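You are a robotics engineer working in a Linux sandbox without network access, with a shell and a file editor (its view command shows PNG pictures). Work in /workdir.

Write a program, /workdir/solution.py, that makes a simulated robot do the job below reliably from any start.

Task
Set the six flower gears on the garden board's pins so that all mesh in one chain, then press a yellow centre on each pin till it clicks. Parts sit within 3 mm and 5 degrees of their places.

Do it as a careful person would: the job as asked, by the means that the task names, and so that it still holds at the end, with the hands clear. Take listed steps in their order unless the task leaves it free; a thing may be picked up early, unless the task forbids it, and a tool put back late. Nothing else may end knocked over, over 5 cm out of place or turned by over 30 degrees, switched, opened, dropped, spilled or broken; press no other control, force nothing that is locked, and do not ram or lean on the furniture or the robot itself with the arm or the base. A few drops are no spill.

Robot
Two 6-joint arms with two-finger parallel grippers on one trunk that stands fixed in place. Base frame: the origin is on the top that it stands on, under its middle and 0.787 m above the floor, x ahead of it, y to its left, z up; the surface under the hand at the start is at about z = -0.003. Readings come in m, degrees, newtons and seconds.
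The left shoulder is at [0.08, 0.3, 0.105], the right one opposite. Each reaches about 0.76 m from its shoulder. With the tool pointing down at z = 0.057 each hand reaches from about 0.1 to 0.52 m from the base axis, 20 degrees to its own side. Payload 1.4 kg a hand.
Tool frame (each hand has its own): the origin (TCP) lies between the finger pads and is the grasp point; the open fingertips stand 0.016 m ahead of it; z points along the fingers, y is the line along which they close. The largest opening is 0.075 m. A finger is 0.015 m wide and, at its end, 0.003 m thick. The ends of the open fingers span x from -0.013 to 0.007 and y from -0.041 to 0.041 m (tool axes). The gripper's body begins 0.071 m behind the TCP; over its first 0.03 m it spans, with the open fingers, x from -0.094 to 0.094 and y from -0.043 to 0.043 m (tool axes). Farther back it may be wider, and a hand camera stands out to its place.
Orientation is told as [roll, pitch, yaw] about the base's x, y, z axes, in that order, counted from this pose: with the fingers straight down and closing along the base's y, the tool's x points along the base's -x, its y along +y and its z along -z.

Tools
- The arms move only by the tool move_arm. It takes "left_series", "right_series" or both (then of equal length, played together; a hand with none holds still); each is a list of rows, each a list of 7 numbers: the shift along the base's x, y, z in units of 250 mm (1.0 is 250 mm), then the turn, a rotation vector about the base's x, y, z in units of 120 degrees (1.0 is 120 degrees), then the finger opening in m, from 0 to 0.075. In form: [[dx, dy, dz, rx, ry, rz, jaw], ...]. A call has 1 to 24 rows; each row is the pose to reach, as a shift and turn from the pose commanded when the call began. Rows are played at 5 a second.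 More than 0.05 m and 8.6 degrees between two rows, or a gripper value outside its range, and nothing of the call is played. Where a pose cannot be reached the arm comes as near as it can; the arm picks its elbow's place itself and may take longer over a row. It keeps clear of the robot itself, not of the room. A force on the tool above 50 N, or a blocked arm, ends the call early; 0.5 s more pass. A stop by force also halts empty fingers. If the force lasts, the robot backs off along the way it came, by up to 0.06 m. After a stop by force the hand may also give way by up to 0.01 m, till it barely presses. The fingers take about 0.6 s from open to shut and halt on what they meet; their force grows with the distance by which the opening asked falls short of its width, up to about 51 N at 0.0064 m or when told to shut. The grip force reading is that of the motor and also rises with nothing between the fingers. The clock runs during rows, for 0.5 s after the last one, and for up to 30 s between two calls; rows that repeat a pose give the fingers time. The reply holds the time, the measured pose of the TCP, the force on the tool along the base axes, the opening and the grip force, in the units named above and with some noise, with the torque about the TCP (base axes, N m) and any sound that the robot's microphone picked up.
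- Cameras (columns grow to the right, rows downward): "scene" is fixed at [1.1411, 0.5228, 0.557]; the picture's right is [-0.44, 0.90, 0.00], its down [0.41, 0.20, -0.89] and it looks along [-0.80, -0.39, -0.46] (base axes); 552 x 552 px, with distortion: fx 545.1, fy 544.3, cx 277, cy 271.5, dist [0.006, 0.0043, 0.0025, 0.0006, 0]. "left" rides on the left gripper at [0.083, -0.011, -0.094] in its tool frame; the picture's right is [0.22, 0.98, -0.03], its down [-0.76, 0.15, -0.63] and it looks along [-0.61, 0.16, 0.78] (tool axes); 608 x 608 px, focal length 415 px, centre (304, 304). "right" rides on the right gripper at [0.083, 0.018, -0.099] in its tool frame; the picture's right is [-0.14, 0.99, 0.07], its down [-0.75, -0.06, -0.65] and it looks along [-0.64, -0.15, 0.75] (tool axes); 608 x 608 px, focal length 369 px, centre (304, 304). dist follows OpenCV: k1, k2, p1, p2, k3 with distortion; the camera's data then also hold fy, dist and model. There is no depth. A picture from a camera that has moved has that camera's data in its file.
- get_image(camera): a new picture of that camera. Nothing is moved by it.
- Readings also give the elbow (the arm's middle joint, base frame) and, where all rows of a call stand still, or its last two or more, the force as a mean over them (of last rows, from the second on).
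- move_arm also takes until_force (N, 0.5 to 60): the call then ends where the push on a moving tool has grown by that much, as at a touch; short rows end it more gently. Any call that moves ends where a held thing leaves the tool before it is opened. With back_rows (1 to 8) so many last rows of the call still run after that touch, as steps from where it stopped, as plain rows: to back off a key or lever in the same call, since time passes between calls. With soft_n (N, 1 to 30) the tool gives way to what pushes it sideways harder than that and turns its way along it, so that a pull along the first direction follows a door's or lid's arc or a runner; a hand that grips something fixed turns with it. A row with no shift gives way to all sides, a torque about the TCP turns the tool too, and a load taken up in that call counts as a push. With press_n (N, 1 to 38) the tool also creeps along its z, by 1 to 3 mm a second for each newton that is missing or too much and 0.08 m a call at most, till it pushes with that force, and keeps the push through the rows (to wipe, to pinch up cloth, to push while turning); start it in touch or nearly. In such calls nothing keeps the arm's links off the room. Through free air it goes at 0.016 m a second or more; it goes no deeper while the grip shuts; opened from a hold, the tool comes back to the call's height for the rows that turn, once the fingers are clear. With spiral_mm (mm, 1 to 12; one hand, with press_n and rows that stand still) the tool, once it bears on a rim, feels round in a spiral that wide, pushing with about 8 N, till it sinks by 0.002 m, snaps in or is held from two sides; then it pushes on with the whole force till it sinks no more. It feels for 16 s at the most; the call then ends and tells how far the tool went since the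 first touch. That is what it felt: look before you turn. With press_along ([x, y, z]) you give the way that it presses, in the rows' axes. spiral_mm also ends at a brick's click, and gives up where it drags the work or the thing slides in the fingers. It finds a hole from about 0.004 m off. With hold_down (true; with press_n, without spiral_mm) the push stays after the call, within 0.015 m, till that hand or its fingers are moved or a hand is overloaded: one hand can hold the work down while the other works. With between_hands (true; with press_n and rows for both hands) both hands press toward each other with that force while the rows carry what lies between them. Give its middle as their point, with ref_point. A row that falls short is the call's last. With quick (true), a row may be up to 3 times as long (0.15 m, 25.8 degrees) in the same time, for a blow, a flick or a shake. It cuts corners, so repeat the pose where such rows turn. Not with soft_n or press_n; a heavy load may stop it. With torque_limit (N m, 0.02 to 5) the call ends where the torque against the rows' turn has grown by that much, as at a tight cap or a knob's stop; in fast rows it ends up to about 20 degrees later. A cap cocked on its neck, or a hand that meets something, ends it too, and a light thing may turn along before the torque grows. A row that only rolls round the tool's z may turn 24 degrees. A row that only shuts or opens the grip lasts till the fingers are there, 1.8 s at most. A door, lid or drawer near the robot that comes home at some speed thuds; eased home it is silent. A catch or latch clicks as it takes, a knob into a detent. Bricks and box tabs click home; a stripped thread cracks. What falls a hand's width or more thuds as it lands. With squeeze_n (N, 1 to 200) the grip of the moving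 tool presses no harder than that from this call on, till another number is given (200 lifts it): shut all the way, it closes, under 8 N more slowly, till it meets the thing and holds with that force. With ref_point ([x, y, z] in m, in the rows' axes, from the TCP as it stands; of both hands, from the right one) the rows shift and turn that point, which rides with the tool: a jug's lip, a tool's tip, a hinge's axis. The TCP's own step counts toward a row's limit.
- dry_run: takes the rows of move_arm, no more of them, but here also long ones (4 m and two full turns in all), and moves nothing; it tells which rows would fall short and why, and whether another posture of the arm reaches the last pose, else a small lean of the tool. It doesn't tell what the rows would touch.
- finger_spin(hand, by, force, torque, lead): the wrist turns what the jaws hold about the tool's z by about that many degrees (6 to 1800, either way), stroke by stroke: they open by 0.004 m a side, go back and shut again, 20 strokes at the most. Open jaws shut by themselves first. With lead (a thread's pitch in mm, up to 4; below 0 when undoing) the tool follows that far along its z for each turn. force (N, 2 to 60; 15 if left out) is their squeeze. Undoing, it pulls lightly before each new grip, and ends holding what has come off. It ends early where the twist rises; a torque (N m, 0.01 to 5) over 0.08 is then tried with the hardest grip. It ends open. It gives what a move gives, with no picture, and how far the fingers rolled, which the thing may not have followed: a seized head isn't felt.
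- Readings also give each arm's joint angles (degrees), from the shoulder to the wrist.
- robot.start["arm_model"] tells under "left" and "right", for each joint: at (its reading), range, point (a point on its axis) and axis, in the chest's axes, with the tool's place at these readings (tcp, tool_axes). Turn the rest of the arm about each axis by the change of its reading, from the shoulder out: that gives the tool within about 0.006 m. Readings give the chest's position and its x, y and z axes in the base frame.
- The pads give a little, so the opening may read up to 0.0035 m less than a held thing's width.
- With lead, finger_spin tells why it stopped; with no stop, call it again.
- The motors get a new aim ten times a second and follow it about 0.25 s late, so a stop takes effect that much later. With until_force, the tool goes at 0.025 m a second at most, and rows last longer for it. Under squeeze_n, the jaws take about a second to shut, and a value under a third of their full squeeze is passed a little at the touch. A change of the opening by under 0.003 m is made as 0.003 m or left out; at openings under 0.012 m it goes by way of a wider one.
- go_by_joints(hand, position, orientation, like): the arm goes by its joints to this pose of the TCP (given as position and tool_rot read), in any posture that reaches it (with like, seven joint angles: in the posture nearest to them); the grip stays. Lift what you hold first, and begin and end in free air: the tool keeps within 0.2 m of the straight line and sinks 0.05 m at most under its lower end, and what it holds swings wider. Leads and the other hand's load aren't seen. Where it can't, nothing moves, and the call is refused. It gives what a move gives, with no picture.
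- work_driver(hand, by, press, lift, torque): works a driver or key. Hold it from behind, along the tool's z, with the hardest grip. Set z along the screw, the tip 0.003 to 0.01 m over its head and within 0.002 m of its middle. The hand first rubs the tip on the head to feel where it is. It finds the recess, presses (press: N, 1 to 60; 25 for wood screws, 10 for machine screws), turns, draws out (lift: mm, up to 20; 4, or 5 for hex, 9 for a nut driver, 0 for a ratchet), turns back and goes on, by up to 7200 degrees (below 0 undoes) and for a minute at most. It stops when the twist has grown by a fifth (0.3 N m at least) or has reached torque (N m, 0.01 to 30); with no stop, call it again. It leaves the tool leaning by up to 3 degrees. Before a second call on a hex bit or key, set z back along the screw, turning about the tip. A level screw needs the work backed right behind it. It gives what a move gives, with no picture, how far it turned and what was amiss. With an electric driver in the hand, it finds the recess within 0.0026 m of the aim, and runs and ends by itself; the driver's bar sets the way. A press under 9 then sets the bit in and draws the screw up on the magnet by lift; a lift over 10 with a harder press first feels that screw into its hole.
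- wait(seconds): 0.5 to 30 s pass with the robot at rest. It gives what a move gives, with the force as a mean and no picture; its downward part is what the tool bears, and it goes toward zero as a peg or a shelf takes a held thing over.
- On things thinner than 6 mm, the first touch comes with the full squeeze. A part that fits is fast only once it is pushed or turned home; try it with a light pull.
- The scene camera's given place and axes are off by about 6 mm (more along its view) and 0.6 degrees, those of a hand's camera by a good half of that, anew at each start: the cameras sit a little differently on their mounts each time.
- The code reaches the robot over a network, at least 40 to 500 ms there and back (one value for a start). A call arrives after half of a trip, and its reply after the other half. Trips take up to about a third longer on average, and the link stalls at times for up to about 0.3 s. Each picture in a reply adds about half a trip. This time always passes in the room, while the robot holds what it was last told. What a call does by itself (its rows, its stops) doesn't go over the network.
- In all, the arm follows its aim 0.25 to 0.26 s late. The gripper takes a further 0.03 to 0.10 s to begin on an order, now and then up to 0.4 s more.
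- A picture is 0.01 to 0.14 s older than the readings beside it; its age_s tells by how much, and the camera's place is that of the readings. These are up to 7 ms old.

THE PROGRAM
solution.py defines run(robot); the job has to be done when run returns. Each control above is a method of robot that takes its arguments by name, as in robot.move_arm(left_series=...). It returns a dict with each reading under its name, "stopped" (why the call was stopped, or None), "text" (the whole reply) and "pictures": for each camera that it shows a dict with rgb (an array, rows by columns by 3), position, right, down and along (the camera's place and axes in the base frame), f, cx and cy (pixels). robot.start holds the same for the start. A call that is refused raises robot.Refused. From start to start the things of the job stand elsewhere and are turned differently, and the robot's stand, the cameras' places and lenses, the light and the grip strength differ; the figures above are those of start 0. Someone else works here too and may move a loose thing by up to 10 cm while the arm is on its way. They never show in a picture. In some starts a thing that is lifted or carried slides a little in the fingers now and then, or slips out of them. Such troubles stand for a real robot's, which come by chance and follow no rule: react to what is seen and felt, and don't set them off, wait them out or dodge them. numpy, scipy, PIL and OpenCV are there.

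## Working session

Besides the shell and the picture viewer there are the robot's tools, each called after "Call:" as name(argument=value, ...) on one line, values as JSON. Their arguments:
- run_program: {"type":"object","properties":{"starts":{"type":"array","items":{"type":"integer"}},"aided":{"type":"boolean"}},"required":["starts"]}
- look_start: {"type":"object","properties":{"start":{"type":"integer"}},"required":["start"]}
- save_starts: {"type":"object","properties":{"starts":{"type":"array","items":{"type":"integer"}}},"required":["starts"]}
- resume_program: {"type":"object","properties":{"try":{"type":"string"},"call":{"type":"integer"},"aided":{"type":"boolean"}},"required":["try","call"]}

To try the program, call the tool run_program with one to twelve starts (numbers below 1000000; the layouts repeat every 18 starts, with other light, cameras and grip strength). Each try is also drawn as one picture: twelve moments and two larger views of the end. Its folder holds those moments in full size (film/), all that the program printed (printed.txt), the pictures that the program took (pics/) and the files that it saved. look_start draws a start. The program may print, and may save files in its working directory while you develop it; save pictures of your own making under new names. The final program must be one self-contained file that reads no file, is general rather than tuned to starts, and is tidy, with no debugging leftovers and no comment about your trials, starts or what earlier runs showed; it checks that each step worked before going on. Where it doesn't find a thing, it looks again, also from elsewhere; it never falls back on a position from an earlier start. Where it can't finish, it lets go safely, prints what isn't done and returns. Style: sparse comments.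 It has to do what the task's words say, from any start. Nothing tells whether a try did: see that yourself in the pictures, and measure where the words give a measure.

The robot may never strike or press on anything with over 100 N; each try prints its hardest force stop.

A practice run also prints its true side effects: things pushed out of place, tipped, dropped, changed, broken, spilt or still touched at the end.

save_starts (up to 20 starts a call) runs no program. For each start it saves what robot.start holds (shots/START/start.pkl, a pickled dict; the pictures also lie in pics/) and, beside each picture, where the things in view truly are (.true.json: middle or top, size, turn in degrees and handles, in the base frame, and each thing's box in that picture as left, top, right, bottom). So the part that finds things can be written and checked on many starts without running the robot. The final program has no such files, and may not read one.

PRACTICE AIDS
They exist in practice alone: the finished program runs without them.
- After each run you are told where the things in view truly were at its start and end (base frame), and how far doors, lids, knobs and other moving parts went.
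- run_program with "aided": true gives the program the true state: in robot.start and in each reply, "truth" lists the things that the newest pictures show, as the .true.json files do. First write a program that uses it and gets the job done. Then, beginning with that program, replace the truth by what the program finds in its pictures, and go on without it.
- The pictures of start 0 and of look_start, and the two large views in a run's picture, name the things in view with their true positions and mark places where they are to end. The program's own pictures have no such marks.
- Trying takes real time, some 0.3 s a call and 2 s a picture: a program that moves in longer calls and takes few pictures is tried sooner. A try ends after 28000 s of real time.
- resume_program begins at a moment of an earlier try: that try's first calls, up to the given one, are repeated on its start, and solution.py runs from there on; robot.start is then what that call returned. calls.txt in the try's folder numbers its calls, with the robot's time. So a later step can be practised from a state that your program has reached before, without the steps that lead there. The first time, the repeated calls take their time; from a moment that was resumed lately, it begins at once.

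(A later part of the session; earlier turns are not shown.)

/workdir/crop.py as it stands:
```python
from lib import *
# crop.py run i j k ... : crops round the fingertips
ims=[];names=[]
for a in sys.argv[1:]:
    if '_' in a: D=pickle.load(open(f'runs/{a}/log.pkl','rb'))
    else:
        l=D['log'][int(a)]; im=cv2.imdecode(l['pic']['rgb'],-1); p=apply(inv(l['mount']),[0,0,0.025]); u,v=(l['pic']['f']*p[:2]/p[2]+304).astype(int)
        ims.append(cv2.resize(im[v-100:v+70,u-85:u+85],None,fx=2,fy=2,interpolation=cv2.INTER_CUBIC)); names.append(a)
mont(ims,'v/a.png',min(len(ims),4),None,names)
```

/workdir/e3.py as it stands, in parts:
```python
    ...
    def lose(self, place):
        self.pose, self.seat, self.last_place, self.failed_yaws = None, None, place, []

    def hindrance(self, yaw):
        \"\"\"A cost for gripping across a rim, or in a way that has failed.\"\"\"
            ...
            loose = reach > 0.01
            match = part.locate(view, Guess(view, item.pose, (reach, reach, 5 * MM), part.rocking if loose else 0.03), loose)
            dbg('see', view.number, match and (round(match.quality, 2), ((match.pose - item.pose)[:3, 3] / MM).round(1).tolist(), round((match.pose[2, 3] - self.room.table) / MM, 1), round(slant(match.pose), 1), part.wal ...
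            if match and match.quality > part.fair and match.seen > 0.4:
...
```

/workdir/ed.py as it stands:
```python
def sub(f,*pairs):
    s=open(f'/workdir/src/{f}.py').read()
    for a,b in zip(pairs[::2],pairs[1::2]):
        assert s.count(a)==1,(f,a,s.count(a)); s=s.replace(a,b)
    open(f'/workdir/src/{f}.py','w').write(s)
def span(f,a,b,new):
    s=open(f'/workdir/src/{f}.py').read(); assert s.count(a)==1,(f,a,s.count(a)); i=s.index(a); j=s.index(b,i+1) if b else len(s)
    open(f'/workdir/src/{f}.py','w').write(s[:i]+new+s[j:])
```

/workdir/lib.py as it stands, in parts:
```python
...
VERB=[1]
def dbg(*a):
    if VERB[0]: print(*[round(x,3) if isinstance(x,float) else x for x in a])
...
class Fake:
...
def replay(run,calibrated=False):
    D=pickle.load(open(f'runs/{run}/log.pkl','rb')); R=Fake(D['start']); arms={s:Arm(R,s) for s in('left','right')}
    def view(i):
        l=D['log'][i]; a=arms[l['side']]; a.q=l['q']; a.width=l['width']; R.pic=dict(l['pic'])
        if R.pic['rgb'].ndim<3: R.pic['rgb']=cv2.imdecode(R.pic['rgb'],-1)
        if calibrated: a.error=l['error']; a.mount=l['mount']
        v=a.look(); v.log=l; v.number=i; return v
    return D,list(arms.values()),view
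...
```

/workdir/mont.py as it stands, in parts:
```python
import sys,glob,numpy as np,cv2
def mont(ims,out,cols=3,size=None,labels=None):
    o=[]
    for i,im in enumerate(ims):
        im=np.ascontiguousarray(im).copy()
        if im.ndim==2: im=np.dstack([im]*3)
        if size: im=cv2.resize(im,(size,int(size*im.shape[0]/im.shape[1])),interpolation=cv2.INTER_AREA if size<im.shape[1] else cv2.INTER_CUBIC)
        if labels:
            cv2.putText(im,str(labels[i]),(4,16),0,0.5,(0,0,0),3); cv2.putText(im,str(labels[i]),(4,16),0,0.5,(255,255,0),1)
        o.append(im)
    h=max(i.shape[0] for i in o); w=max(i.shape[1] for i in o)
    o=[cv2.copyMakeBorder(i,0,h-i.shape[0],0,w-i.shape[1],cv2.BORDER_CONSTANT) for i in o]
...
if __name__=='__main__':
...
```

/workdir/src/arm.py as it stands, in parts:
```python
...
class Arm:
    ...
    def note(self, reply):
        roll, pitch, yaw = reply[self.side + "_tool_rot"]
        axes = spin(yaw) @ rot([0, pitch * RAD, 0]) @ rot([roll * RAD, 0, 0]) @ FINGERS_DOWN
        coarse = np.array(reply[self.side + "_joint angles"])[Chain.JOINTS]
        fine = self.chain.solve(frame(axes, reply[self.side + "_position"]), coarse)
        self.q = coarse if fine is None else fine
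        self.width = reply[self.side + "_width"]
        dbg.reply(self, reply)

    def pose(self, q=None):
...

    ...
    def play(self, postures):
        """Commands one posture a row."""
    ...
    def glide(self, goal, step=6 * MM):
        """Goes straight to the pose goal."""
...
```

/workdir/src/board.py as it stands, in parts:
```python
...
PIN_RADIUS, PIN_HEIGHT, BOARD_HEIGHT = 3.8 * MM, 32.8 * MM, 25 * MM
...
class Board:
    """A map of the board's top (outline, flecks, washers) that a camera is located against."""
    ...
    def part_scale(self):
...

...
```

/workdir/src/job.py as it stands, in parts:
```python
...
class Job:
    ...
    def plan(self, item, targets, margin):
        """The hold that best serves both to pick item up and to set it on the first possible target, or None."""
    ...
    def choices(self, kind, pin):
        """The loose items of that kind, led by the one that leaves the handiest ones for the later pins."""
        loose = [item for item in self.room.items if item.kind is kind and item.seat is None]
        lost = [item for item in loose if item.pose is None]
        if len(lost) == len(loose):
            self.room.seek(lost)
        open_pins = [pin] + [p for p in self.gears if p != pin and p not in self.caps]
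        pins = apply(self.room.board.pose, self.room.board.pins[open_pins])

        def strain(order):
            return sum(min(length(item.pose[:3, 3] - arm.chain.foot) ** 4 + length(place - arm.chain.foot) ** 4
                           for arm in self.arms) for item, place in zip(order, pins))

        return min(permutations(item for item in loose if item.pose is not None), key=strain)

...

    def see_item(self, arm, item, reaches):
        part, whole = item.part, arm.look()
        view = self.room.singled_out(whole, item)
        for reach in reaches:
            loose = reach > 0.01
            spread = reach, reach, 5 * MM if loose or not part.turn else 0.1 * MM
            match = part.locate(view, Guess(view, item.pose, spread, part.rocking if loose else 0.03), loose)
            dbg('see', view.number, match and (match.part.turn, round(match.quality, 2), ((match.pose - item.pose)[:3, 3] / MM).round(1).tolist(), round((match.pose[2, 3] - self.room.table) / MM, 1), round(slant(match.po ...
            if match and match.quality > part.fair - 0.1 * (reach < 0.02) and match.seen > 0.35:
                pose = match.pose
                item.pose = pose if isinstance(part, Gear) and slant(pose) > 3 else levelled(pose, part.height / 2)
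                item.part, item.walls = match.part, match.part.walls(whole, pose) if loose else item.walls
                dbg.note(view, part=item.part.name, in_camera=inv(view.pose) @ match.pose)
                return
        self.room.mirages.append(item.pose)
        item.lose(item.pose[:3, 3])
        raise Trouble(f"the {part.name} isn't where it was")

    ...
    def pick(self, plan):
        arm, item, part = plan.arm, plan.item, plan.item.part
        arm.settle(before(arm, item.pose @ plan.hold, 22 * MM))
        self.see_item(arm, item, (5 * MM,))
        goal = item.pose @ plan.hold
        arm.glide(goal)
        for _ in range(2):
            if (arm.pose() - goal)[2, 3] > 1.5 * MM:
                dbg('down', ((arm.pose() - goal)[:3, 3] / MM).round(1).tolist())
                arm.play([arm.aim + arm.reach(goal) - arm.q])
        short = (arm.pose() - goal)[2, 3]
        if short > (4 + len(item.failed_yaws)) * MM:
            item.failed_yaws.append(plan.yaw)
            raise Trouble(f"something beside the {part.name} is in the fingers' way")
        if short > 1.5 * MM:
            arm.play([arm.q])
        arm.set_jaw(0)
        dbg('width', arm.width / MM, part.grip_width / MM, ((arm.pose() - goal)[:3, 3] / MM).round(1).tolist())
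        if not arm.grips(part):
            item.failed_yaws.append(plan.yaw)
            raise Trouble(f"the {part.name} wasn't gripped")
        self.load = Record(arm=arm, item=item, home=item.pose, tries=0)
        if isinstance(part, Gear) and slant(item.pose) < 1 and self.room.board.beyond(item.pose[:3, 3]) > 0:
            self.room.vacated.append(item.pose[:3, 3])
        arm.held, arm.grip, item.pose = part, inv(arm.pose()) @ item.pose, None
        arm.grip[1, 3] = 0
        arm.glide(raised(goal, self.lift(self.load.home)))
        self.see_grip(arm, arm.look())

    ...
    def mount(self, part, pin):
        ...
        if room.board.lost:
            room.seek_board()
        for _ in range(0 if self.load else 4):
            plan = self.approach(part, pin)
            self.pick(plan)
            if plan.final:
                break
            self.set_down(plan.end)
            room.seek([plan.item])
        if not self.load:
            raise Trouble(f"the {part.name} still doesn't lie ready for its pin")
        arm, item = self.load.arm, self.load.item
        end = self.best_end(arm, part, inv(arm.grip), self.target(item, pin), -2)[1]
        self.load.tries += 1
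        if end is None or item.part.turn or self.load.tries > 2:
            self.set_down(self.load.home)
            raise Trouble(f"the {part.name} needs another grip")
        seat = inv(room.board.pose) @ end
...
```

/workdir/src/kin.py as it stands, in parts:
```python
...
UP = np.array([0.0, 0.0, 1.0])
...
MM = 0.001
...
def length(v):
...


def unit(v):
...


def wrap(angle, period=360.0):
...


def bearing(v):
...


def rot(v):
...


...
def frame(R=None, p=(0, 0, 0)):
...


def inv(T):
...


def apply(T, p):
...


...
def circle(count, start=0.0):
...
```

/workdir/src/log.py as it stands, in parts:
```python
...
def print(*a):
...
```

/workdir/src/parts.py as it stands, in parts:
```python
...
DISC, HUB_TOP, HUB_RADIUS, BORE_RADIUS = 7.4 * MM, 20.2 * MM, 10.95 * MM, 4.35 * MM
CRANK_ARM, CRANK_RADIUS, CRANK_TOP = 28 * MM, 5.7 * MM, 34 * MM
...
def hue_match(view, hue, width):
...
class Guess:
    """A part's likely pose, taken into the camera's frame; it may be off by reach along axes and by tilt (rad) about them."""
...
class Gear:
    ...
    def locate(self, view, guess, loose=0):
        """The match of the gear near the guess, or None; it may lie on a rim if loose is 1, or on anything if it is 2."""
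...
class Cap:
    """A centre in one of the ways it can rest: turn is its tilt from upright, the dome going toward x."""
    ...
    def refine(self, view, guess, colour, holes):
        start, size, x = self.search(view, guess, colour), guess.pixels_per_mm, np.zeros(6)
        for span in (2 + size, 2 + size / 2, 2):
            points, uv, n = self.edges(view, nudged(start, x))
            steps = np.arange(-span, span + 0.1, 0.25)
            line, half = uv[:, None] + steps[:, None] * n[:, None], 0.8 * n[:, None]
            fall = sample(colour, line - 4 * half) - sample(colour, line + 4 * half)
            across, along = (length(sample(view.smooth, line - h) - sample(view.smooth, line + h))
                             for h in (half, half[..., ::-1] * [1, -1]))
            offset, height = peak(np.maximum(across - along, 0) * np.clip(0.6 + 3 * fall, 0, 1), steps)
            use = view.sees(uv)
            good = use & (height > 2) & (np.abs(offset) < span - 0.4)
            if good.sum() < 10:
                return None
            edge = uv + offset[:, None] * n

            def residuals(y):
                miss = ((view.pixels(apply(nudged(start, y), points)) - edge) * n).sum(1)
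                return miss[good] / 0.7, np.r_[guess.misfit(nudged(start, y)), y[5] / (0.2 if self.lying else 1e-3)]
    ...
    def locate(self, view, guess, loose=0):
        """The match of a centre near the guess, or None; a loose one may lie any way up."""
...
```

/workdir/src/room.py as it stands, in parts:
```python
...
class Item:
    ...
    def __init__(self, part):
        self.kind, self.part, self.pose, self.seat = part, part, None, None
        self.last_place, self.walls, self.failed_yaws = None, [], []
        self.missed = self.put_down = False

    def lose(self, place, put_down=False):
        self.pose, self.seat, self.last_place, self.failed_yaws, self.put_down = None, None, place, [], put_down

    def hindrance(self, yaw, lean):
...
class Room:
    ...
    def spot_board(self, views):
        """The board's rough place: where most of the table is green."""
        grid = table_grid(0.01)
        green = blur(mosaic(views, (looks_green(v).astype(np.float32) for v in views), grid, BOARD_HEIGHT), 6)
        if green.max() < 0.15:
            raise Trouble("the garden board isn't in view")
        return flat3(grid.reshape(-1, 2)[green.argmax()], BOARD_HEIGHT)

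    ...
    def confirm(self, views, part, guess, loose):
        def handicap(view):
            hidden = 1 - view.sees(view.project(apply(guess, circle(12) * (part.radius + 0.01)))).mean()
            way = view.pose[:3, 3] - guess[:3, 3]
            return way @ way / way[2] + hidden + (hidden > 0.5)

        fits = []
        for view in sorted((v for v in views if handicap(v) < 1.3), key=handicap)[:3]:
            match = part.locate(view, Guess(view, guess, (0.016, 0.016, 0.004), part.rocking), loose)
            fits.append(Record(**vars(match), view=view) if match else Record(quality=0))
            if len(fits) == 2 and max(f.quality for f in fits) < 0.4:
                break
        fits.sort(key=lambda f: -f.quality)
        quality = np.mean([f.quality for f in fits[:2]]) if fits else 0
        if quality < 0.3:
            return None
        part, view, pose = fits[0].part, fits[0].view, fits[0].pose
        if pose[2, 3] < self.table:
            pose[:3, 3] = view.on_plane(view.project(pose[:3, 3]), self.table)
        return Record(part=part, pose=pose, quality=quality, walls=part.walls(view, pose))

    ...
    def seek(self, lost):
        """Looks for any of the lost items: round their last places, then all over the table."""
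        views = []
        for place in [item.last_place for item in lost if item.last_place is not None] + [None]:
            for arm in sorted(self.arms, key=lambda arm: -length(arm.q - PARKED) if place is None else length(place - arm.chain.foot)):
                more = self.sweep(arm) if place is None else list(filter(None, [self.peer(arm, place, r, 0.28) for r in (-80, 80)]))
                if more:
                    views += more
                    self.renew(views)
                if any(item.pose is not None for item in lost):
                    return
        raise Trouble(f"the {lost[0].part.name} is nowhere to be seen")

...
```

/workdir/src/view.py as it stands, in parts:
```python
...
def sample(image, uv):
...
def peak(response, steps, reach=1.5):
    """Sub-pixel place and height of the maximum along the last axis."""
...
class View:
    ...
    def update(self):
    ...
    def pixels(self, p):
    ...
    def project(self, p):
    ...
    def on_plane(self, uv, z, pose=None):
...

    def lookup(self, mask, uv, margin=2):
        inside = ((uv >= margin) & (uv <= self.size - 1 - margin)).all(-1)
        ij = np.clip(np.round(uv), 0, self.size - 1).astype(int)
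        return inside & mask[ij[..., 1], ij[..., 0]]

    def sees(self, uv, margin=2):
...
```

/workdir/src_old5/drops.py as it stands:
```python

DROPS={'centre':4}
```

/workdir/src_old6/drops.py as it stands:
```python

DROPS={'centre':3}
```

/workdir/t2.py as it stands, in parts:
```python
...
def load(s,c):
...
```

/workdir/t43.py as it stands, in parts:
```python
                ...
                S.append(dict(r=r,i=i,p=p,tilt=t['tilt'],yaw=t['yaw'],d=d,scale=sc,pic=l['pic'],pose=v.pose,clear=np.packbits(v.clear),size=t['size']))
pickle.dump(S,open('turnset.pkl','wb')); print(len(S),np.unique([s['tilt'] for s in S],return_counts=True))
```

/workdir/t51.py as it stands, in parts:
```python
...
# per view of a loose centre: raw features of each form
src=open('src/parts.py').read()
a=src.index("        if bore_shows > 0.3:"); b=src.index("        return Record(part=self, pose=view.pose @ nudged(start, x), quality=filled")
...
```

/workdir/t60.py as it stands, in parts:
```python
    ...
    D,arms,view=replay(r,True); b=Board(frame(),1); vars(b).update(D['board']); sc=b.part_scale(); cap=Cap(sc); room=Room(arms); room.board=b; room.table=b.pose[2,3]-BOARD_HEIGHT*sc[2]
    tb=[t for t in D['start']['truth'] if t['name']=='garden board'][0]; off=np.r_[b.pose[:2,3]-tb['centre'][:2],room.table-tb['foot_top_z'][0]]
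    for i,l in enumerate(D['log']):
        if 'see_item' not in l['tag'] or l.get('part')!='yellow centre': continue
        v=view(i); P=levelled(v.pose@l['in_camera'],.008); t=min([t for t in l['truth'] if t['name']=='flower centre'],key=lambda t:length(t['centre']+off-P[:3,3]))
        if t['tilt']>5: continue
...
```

View /workdir/v/a.png

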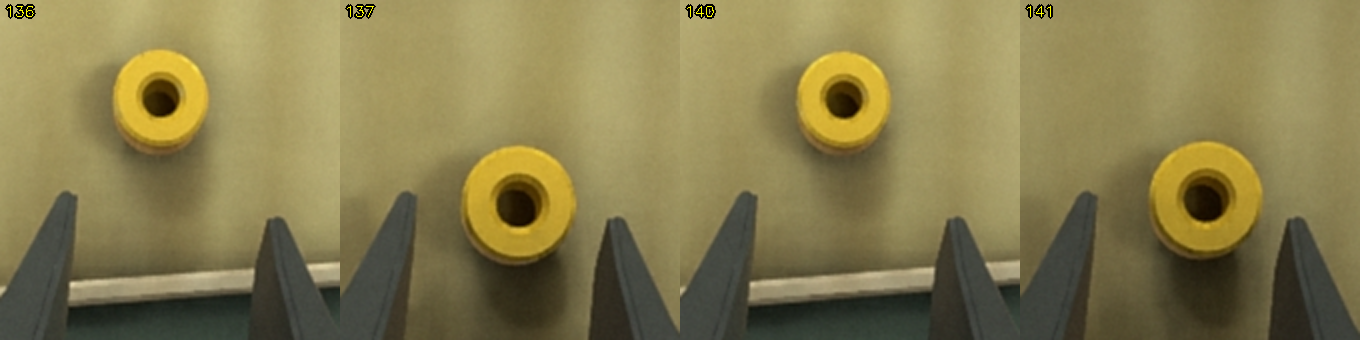

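```bash
cd /workdir && cat > t61.py <<'E'
from lib import *
# dataset of turned centres in logged views
import zlib
S=[]; np.random.seed(0)
for r in sorted(glob.glob('runs/02[2579]_*')):
    r=os.path.basename(r)
    try: D,arms,view=replay(r,True); b=Board(frame(),1); vars(b).update(D['board']); sc=b.part_scale()
    except Exception as e: continue
    n=[i for i,l in enumerate(D['log']) if 'see_item' in l['tag']][0]
    tb=[t for t in D['start']['truth'] if t['name']=='garden board'][0]; off=np.r_[b.pose[:2,3]-tb['centre'][:2],b.pose[2,3]-BOARD_HEIGHT*sc[2]-tb['foot_top_z'][0]]; used=[]
    for i,l in enumerate(D['log']):
        if i<n or l['held']: continue
        v=None
        for t in l['truth'] or []:
            if t['name']!='flower centre' or t['tilt']<81: continue
            p=np.r_[t['centre'][:2],t['centre'][2]-(0.0105 if t['tilt']<135 else 0.0085)]+off
            v=v or view(i); d=length(v.pose[:3,3]-p); aim='see_item' in l['tag'] and length(apply(l['mount']@inv(v.pose),p)[:2])<0.03
            key=np.r_[p,v.pose[:3,3]]
            if d<0.45 and v.sees(v.project(p),25) and (aim or np.random.rand()<0.3) and all(length(key-k)>.015 for k in used):
                used.append(key); w=copy(v); w.arm=w.log=None; w.clear=np.packbits(w.clear)
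                S.append(dict(r=r,i=i,p=p,tilt=t['tilt'],d=d,aim=aim,sc=sc,v=vars(w)))
pickle.dump(S,open('turnset.pkl','wb')); print(len(S))
E
cat > t62.py <<'E'
from lib import *
S=pickle.load(open('turnset.pkl','rb')); T=np.array([86,126,180])
for k in sys.argv[1:]:
    exec(open('src/parts.py').read().replace('KKK',k)); R=[]
    for s in S:
        v=View.__new__(View); vars(v).update(s['v']); v.clear=np.unpackbits(v.clear)[:v.size.prod()].reshape(v.size[::-1])>0
        m=Cap(s['sc']).locate(v,Guess(v,frame(None,s['p']),(.012,.012,.005),.01),True); true=T[np.abs(T-s['tilt']).argmin()]
        R.append((s['d']<.24,true,m.part.turn==true,m.quality,(m.pose[2,3]-s['p'][2])/MM) if m else (s['d']<.24,true,0,0,0))
    R=np.array(R,float); o=''
    for near in (1,0):
        for t in T:
            Z=R[(R[:,0]==near)&(R[:,1]==t)]; o+='%s %d %3d n%d wrong %d q %s z %s\n'%(k,near,t,len(Z),(Z[:,2]==0).sum(),np.percentile(Z[:,3],[0,10,50]),np.percentile(Z[:,4],[0,10,50,90,100]).round(0))
    print(o,end='',flush=True)
E
python t61.py; python - <<'E'
from ed import *
sub('parts','''            offset, height = peak(np.maximum(across - along, 0) * np.clip(0.6 + 3 * fall, 0, 1), steps)
''','''            if self.turn:
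                # The chamfer round the open end is a strong edge too, but the colour goes on beyond it.
                across += KKK * (sample(colour, line - half) - sample(colour, line + half))
            offset, height = peak(np.maximum(across - along, 0) * np.clip(0.6 + 3 * fall, 0, 1), steps)
''')
E
(python t62.py 0 400 & python t62.py 200 1000; wait)
```

```text
220
200 1  86 n63 wrong 9 q [0.43 0.56 0.77] z [-13.  -1.   3.   7.   9.]
200 1 126 n19 wrong 0 q [0.67 0.83 0.9 ] z [-3. -2. -0.  2.  3.]
200 1 180 n69 wrong 4 q [0.47 0.7  0.93] z [-7. -4.  0.  4.  6.]
200 0  86 n24 wrong 8 q [0.43 0.56 0.8 ] z [-23.  -6.   0.   5.  10.]
200 0 126 n17 wrong 0 q [0.78 0.85 0.94] z [-14.  -5.   2.   5.  14.]
200 0 180 n28 wrong 5 q [0.37 0.64 0.91] z [-19.  -7.   1.   6.  16.]
0 1  86 n63 wrong 10 q [0.43 0.59 0.76] z [-13.  -2.   2.   5.   6.]
0 1 126 n19 wrong 1 q [0.49 0.69 0.88] z [-7. -2.  0.  3.  6.]
0 1 180 n69 wrong 5 q [0.47 0.72 0.9 ] z [-17.  -4.  -1.   1.   3.]
0 0  86 n24 wrong 9 q [0.43 0.53 0.73] z [-23. -12.  -1.   5.  10.]
0 0 126 n17 wrong 1 q [0.73 0.87 0.92] z [-18.  -4.   0.   4.  23.]
0 0 180 n28 wrong 5 q [0.37 0.66 0.86] z [-26.  -8.  -2.   2.  16.]
1000 1  86 n63 wrong 10 q [0.45 0.59 0.73] z [-13.  -1.   5.  10.  14.]
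1000 1 126 n19 wrong 3 q [0.43 0.71 0.85] z [-2. -2. -0.  5.  6.]
1000 1 180 n69 wrong 8 q [0.45 0.66 0.89] z [-8. -5.  2.  7. 10.]
1000 0  86 n24 wrong 10 q [0.4  0.48 0.79] z [-23.  -9.   2.   8.  10.]
1000 0 126 n17 wrong 1 q [0.64 0.74 0.92] z [-10.  -3.   3.  11.  23.]
1000 0 180 n28 wrong 8 q [0.37 0.55 0.81] z [-8. -4.  2. 10. 16.]
400 1  86 n63 wrong 9 q [0.43 0.59 0.75] z [-13.  -1.   4.   8.  11.]
400 1 126 n19 wrong 1 q [0.43 0.83 0.88] z [-2. -2. -0.  2.  4.]
400 1 180 n69 wrong 6 q [0.47 0.68 0.91] z [-11.  -5.   1.   6.   9.]
400 0  86 n24 wrong 9 q [0.43 0.53 0.78] z [-23.  -9.   2.   5.  10.]
400 0 126 n17 wrong 0 q [0.71 0.85 0.94] z [-12.  -5.   2.   8.  14.]
400 0 180 n28 wrong 4 q [0.37 0.65 0.91] z [-8. -4.  2.  9. 16.]
```

```bash
cd /workdir && python - <<'E'
from ed import *
sub('parts','KKK','180')
sub('arm','''        self.width = reply[self.side + "_width"]
''','''        self.width, self.push = reply[self.side + "_width"], reply[self.side + "_contact_force"][2]
''')
sub('view','''    def lookup(self, mask''','''    def between(self, pose, low, high):
        """The pose slid along the line of sight till its height is within these bounds."""
        return frame(pose[:3, :3], self.on_plane(self.project(pose[:3, 3]), np.clip(pose[2, 3], low, high)))

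    def lookup(self, mask''')
sub('room','''        part, view, pose = fits[0].part, fits[0].view, fits[0].pose
        if pose[2, 3] < self.table:
            pose[:3, 3] = view.on_plane(view.project(pose[:3, 3]), self.table)
''','''        part, view = fits[0].part, fits[0].view
        pose = view.between(fits[0].pose, self.table, self.board.pose[2, 3] + self.board.pin_height)
''','self.missed = self.put_down = False','self.missed = self.put_down = self.sought = False',
'''        self.pose, self.seat, self.last_place, self.failed_yaws, self.put_down = None, None, place, [], put_down
''','''        self.pose, self.seat, self.last_place, self.failed_yaws = None, None, place, []
        self.put_down, self.sought = put_down, False
''','''        views = []
        for place in [item.last_place''','''        views = []
        for item in lost:
            item.sought = True
        for place in [item.last_place''')
sub('job','''            spread = reach, reach, 5 * MM if loose or not part.turn else 0.1 * MM
            match = part.locate(view, Guess(view, item.pose, spread, part.rocking if loose else 0.03), loose)
''','''            match = part.locate(view, Guess(view, item.pose, (reach, reach, 5 * MM), part.rocking if loose else 0.03), loose)
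''','''                pose = match.pose
                item.pose = pose if''','''                height, give = item.pose[2, 3], 3 * MM if part.turn else 15 * MM
                pose = view.between(match.pose, max(height - give, self.room.table - 3 * MM), height + give)
                item.pose = pose if''','''        if len(lost) == len(loose):
            self.room.seek(lost)
''','''        unsought = [item for item in lost if not item.sought]
        if unsought or lost == loose:
            self.room.seek(unsought or lost)
''','''            room.seek([plan.item])
''','','''        goal = item.pose @ plan.hold
        arm.glide(goal)
        for _ in range(2):
            if (arm.pose() - goal)[2, 3] > 1.5 * MM:
''','''        goal, idle = item.pose @ plan.hold, arm.push
        arm.glide(goal)
        for _ in range(2):
            if (arm.pose() - goal)[2, 3] > 1.5 * MM and arm.push < idle + 7:
''','''        if short > 1.5 * MM:
            arm.play([arm.q])
''','''        if arm.push > idle + 2.5:
            arm.play([arm.q])
''')
E
python - <<'E'
import glob,re,numpy as np
Z={}
for r in glob.glob('/workdir/runs/02[367]_*/dbg.txt'):
    name=None
    for l in open(r):
        w=re.sub(r"[(),\[\]']",' ',l).split()
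        if len(w)>3 and w[2]=='plan': name=w[4]
        if len(w)>9 and w[2]=='see' and float(w[5])>.5 and w[4]=='0': Z.setdefault(name,[]).append((float(w[8]),float(w[9])))
for k,z in Z.items(): print(k,np.percentile(z,[0,1,50,99,100],axis=0).T)
E
cat > t63.py <<'E'
from lib import *
D,arms,view=replay('027_start132',True); b=Board(frame(),1); vars(b).update(D['board']); g=Gear('red',b.part_scale())
for i in range(83,91):
    v=view(i); pose=v.log['in_camera']; wood = hue_match(v, 28, 16) * (v.sat > 0.2) * v.clear
    post = np.array([[CRANK_ARM, 0, z] for z in np.linspace(DISC + 2 * MM, CRANK_TOP, 9)]) * g.scale; weight = np.linspace(2, 0.3, 9)
    O=[pose @ frame(rot(UP * k * g.step)) for k in range(16)]; print(i,sorted([(round(float(sample(wood, v.pixels(apply(p, post))) @ weight),1),round(bearing((v.pose@p)[:,0]))) for p in O])[::-1][:4],[t['yaw'] for t in v.log['truth'] if 'red f' in t['name']])
E
python t63.py; python crop.py 027_start132 75 83 84 86
```

```text
gear [[-6.6   -2.8    0.4    6.916  7.8  ]
 [ 0.3    1.3    6.2   26.72  27.7  ]]
centre [[-7.5  -4.54  0.4   7.88  9.6 ]
 [-5.1  -2.92  6.    9.52 26.2 ]]
83 [(8.7, -9), (8.4, 14), (7.9, 149), (7.2, -76)] [149.0]
84 [(7.8, -53), (7.7, -31), (7.6, 149), (6.6, -8)] [149.0]
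85 [(10.1, 37), (8.4, -53), (8.3, 149), (6.6, -98)] [149.0]
86 [(9.8, 149), (9.3, 127), (8.3, 59), (8.2, 82)] [149.0]
87 [(8.7, -9), (8.2, 14), (8.1, -76), (7.5, -99)] [149.0]
88 [(8.8, -54), (8.4, 149), (8.0, -76), (7.9, -31)] [149.0]
89 [(8.6, -53), (7.9, -76), (7.8, 149), (7.6, -31)] [149.0]
90 [(9.0, -31), (8.4, 14), (7.9, -53), (7.8, 149)] [149.0]
```

View /workdir/v/a.png

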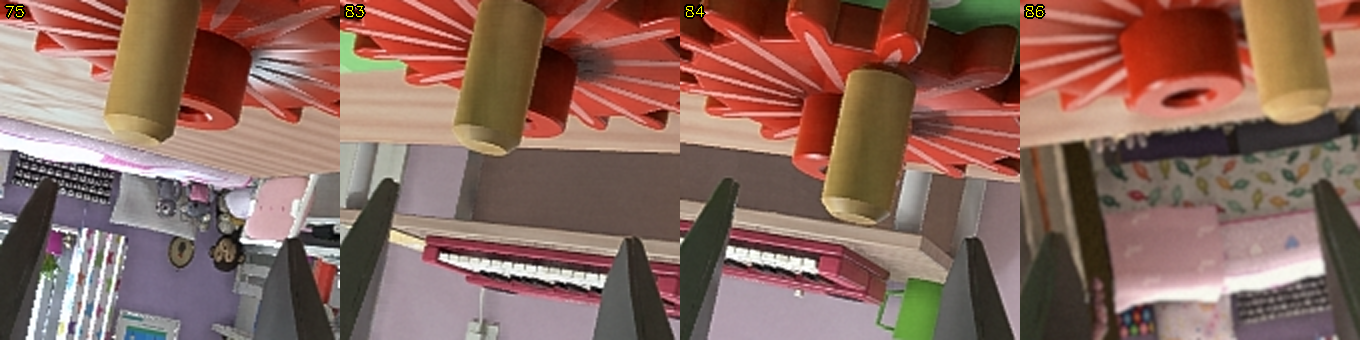

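```bash
cd /workdir && cat > t63.py <<'E'
from lib import *
VERB[0]=0; S=[]
for r in sys.argv[2:]:
    r=os.path.basename(r); D,arms,view=replay(r,True); b=Board(frame(),1); vars(b).update(D['board']); g=Gear('red',b.part_scale()); sc=g.scale
    tb=[t for t in D['start']['truth'] if t['name']=='garden board'][0]; off=np.r_[b.pose[:2,3]-tb['centre'][:2],b.pose[2,3]-BOARD_HEIGHT*sc[2]-tb['foot_top_z'][0]]
    err={l['side']:l['error'] for l in D['log']}; far=[]
    for i,l in enumerate(D['log']):
        t=[t for t in l['truth'] if 'red f' in t['name']]
        if not t: continue
        t=t[0]; l['error']=err[l['side']]
        if 'see_item' in l['tag'] and l.get('part')=='red gear': far.append((-1,i,t))
        elif 'survey' in l['tag']:
            v=view(i); p=np.r_[t['centre'][:2],t['foot_top_z'][0]]+off; w=v.pose[:3,3]-p
            if v.sees(v.project(p+circle(12)*.05)).mean()>.8: far.append((w@w/w[2],i,t))
    far.sort(key=lambda f:f[0]); n=sum(f[0]<0 for f in far)
    for h,i,t in far[:n+3]:
        v=view(i)
        if h<0: pose=v.log['in_camera']
        else:
            m=g.locate(v,Guess(v,frame(None,np.r_[t['centre'][:2],t['foot_top_z'][0]]+off),(.016,.016,.004),.18),1)
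            if not m or m.quality<.5: continue
            pose=inv(v.pose)@m.pose
        O=[pose @ frame(rot(UP * k * g.step)) for k in range(16)]; k0=np.argmin([abs(wrap(bearing((v.pose@p)[:,0])-t['yaw'])) for p in O]); O=O[k0:]+O[:k0]
        post = np.array([[CRANK_ARM, 0, z] for z in np.linspace(DISC + 2 * MM, CRANK_TOP, 9)]) * g.scale
        side=unit(np.cross(pose[:3,2],pose[:3,3]))*CRANK_RADIUS*sc[0]
        uv=v.pixels(np.array([apply(p,post) for p in O])[:,:,None]+side*np.array([-1.5,-.6,0,.6,1.5])[:,None])
        S.append(dict(r=r,i=i,close=h<0,el=abs(pose[:3,2]@unit(pose[:3,3])),hue=sample(v.hue,np.round(uv)),sat=sample(v.sat,uv),rgb=sample(v.smooth,uv),seen=v.sees(uv)))
pickle.dump(S,open(sys.argv[1],'wb')); print(len(S))
E
(python t63.py v/k1.pkl runs/02[34]_* & python t63.py v/k2.pkl runs/02[567]_*; wait)
cat > t64.py <<'E'
from lib import *
S=sum([pickle.load(open(f'v/k{k}.pkl','rb')) for k in (1,2)],[]); W=np.linspace(2,.3,9)
def wood(s,h=28,w=16): return np.exp(-(((s['hue']-h+180)%360-180)/w)**4)*(s['sat']>.2)*s['seen']
def red(s): return np.exp(-(((s['hue']-355+180)%360-180)/17)**4)*s['seen']
F={'old':lambda s:wood(s)[:,:,2]@W,
 'old35':lambda s:wood(s,35,22)[:,:,2]@W,
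 'c':lambda s:(wood(s)@[-.5,1/3,1/3,1/3,-.5])@W,
 'c35':lambda s:(wood(s,35,22)@[-.5,1/3,1/3,1/3,-.5])@W,
 'c35.35':lambda s:(wood(s,35,22)@[-.35,1/3,1/3,1/3,-.35])@W,
 'c35flat':lambda s:(wood(s,35,22)@[-.5,1/3,1/3,1/3,-.5]).sum(1),
 'c38':lambda s:(wood(s,38,24)@[-.5,1/3,1/3,1/3,-.5])@W,
}
for n,f in F.items():
    o=[]
    for close in (1,0):
        Z=[f(s) for s in S if s['close']==close]; e=np.array([abs(wrap(z.argmax(),16)) for z in Z]); o+=[len(Z),(e==1).sum(),(e>1).sum(),np.percentile([z[0]-z[2:-1].max() for z in Z],[1,5,50])]
    print(n,*o)
E
python t64.py
```

```text
88
145
old 101 4 10 [-3.3  -2.6   4.98] 132 9 5 [-2.7  -1.51  9.8 ]
old35 101 0 2 [-0.82  0.44  5.68] 132 0 5 [-1.04  2.11  9.66]
c 101 6 0 [-3.21 -2.72  7.73] 132 11 3 [-3.16 -1.35  9.13]
c35 101 0 0 [1.06 2.21 7.4 ] 132 2 2 [0.24 2.52 8.7 ]
c35.35 101 0 0 [0.85 2.24 7.08] 132 2 2 [0.39 2.21 8.87]
c35flat 101 0 1 [0.6  2.34 6.36] 132 0 2 [0.24 1.78 7.62]
c38 101 0 0 [0.7  1.9  7.23] 132 1 2 [0.25 3.1  8.46]
```

```bash
cd /workdir && ls && wc -l src/*.py && cat build.sh && cat src/drops.py && grep -n "turn_to_crank" -A32 src/parts.py | head -120
```

```text
__pycache__
build.sh
byc.py
capset6221.pkl
capset6222.pkl
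crop.py
dump.py
e1.py
e2.py
e3.py
e4.py
e5.py
e6.py
e7.py
ed.py
fn.sh
lg.sh
lib.py
mont.py
pics
runs
shots
show.py
solution.py
src
src_old1
src_old2
src_old3
src_old4
src_old5
src_old6
start0
sum.sh
t1.py
t10.py
t11.py
t12.py
t13.py
t14.py
t15.py
t16.py
t17.py
t18.py
t19.py
t2.py
t20.py
t21.py
t22.py
t23.py
t24.py
t25.py
t26.py
t27.py
t28.py
t29.py
t3.py
t30.py
t31.py
t32.py
t33.py
t34.py
t35.py
t36.py
t37.py
t38.py
t39.py
t4.py
t40.py
t41.py
t42.py
t43.py
t44.py
t45.py
t46.py
t47.py
t48.py
t49.py
t5.py
t50.py
t51.py
t52.py
t53.py
t54.py
t55.py
t56.py
t57.py
t58.py
t59.py
t6.py
t60.py
t61.py
t62.py
t63.py
t64.py
t7.py
t8.py
t9.py
tr.sh
turnset.pkl
v
   218 src/arm.py
   345 src/board.py
     2 src/drops.py
   438 src/job.py
   195 src/kin.py
    51 src/log.py
   295 src/parts.py
    46 src/probe1.py
    51 src/probe2.py
    24 src/probe3.py
    13 src/probe4.py
    16 src/probe5.py
    38 src/probe_base.py
   385 src/room.py
   143 src/view.py
  2260 total
#!/bin/bash
# build.sh dev [extra] : with logging ; build.sh final : clean
cd /workdir
F="src/kin.py src/view.py src/board.py src/parts.py src/arm.py src/room.py src/job.py"
if [ "$1" = final ]; then cat $F | grep -vE '^\s*dbg[(.]' > solution.py; else cat $F $2 src/log.py > solution.py; fi
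python -m py_compile solution.py && wc -l solution.py

DROPS={'centre':2}
126:    def turn_to_crank(self, view, pose):
127-        wood = hue_match(view, 28, 16) * (view.sat > 0.2) * view.clear
128-        post = np.array([[CRANK_ARM, 0, z] for z in np.linspace(DISC + 2 * MM, CRANK_TOP, 9)]) * self.scale
129-        weight = np.linspace(2, 0.3, 9)
130-        options = [pose @ frame(rot(UP * k * self.step)) for k in range(self.teeth)]
131-        return max(options, key=lambda p: sample(wood, view.pixels(apply(p, post))) @ weight)
132-
133-    def refine(self, view, start, guess):
134-        stripes, colour, size, x = self.stripes(view), self.colour(view), guess.pixels_per_mm, np.zeros(11)
135-        for reach, noise in ((max(3, 2 * size), 1.0), (max(2.5, 1.2 * size), 0.6), (2, 0.4), (2, 0.4)):
136-            pose = nudged(start, x)
137-            uv, n = view.normals(apply(pose, self.edge), -self.way @ pose[:3, :3].T)
138-            body = np.zeros(view.clear.shape, np.uint8)
139-            for z in np.linspace(0, self.grip_floor, 9):
140-                cv2.fillPoly(body, [np.round(view.pixels(apply(pose, self.outline + UP * z))).astype(np.int32)], 1)
141-            posts = [grow(view.cover([apply(pose, p)]), 2) for p in self.posts]
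142-            use = view.sees(uv) & ((self.group >= HUB_EDGE) | ~view.lookup(posts[0], uv))
143-            use &= (self.group != OUTLINE) | ~view.lookup(body > 0, uv + 2 * n)
144-            if self.crank:
145-                use &= ~view.lookup(posts[1], uv)
146-            if use.mean() < 0.25 or use[self.group == STRIPE_EDGE].mean() < 0.1:
147-                return None
148-            uv, n, group, points = uv[use], n[use], self.group[use], self.edge[use]
149-            steps = np.arange(-reach, reach + 0.1, 0.25)
150-            line, half = uv[:, None] + steps[:, None] * n[:, None], 0.8 * n[:, None]
151-            inner, outer = sample(view.smooth, line - half), sample(view.smooth, line + half)
152-            response = np.linalg.norm(inner - outer, axis=2) / (inner.mean((1, 2)) + 20)[:, None]
153-            for kind, image in ((STRIPE_EDGE, stripes), (BORE_EDGE, -view.val), (OUTLINE, colour if self.hue else None)):
154-                if image is not None:
155-                    rows = group == kind
156-                    fall = sample(image, (line - half)[rows]) - sample(image, (line + half)[rows])
157-                    response[rows] = fall if kind == STRIPE_EDGE and not self.hue else response[rows] * (fall > 0)
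158-            offset, height = peak(response, steps)
--
182:                    pose = self.turn_to_crank(view, pose)
183-                found = self.refine(view, pose, guess)
184-                if found and (best is None or found.quality > best.quality):
185-                    best = found
186-            if best and best.quality > 0.7:
187-                break
188-        return best
189-
190-
191-class Cap:
192-    """A centre in one of the ways it can rest: turn is its tilt from upright, the dome going toward x."""
193-    name, crank = "yellow centre", False
194-    fair, rocking, tip_gap = 0.55, 0.01, 2 * MM
195-
196-    def __init__(self, scale, turn=0, forms=None):
197-        self.turn, self.lying, self.forms = turn, 0 < turn < 180, forms or [self]
198-        self.radius, self.tall = CAP_RADIUS * scale[0], CAP_TOP * scale[2]
199-        self.grip_width, self.grip_floor, self.seat_height = 2 * self.radius, 0.0, 22.5 * MM * scale[2]
200-        dome = [(CAP_RADIUS * math.cos(a), CAP_WALL + (CAP_TOP - CAP_WALL) * math.sin(a))
201-                for a in np.linspace(0, 1.5, 10)]
202-        self.shape = np.vstack([circle(48) * r + UP * z for r, z in [(CAP_RADIUS, 0.0)] + dome]) * scale
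203-        self.body = self.resting(turn)
204-        self.skin = apply(self.body, self.shape)
205-        self.opening, self.height = self.grip_width + 12 * MM, self.skin[:, 2].max()
206-        if not turn:
207-            self.forms += [Cap(scale, other, self.forms) for other in RIGHTING]
208-
209-    def resting(self, turn):
210-        R = rot([0, turn * RAD, 0])
211-        return frame(R, flat3(-R[:, 2] * self.tall / 2, -(self.shape @ R[2]).min()))
212-
213-    def hulls(self):
214-        return [self.skin[::3]]
```

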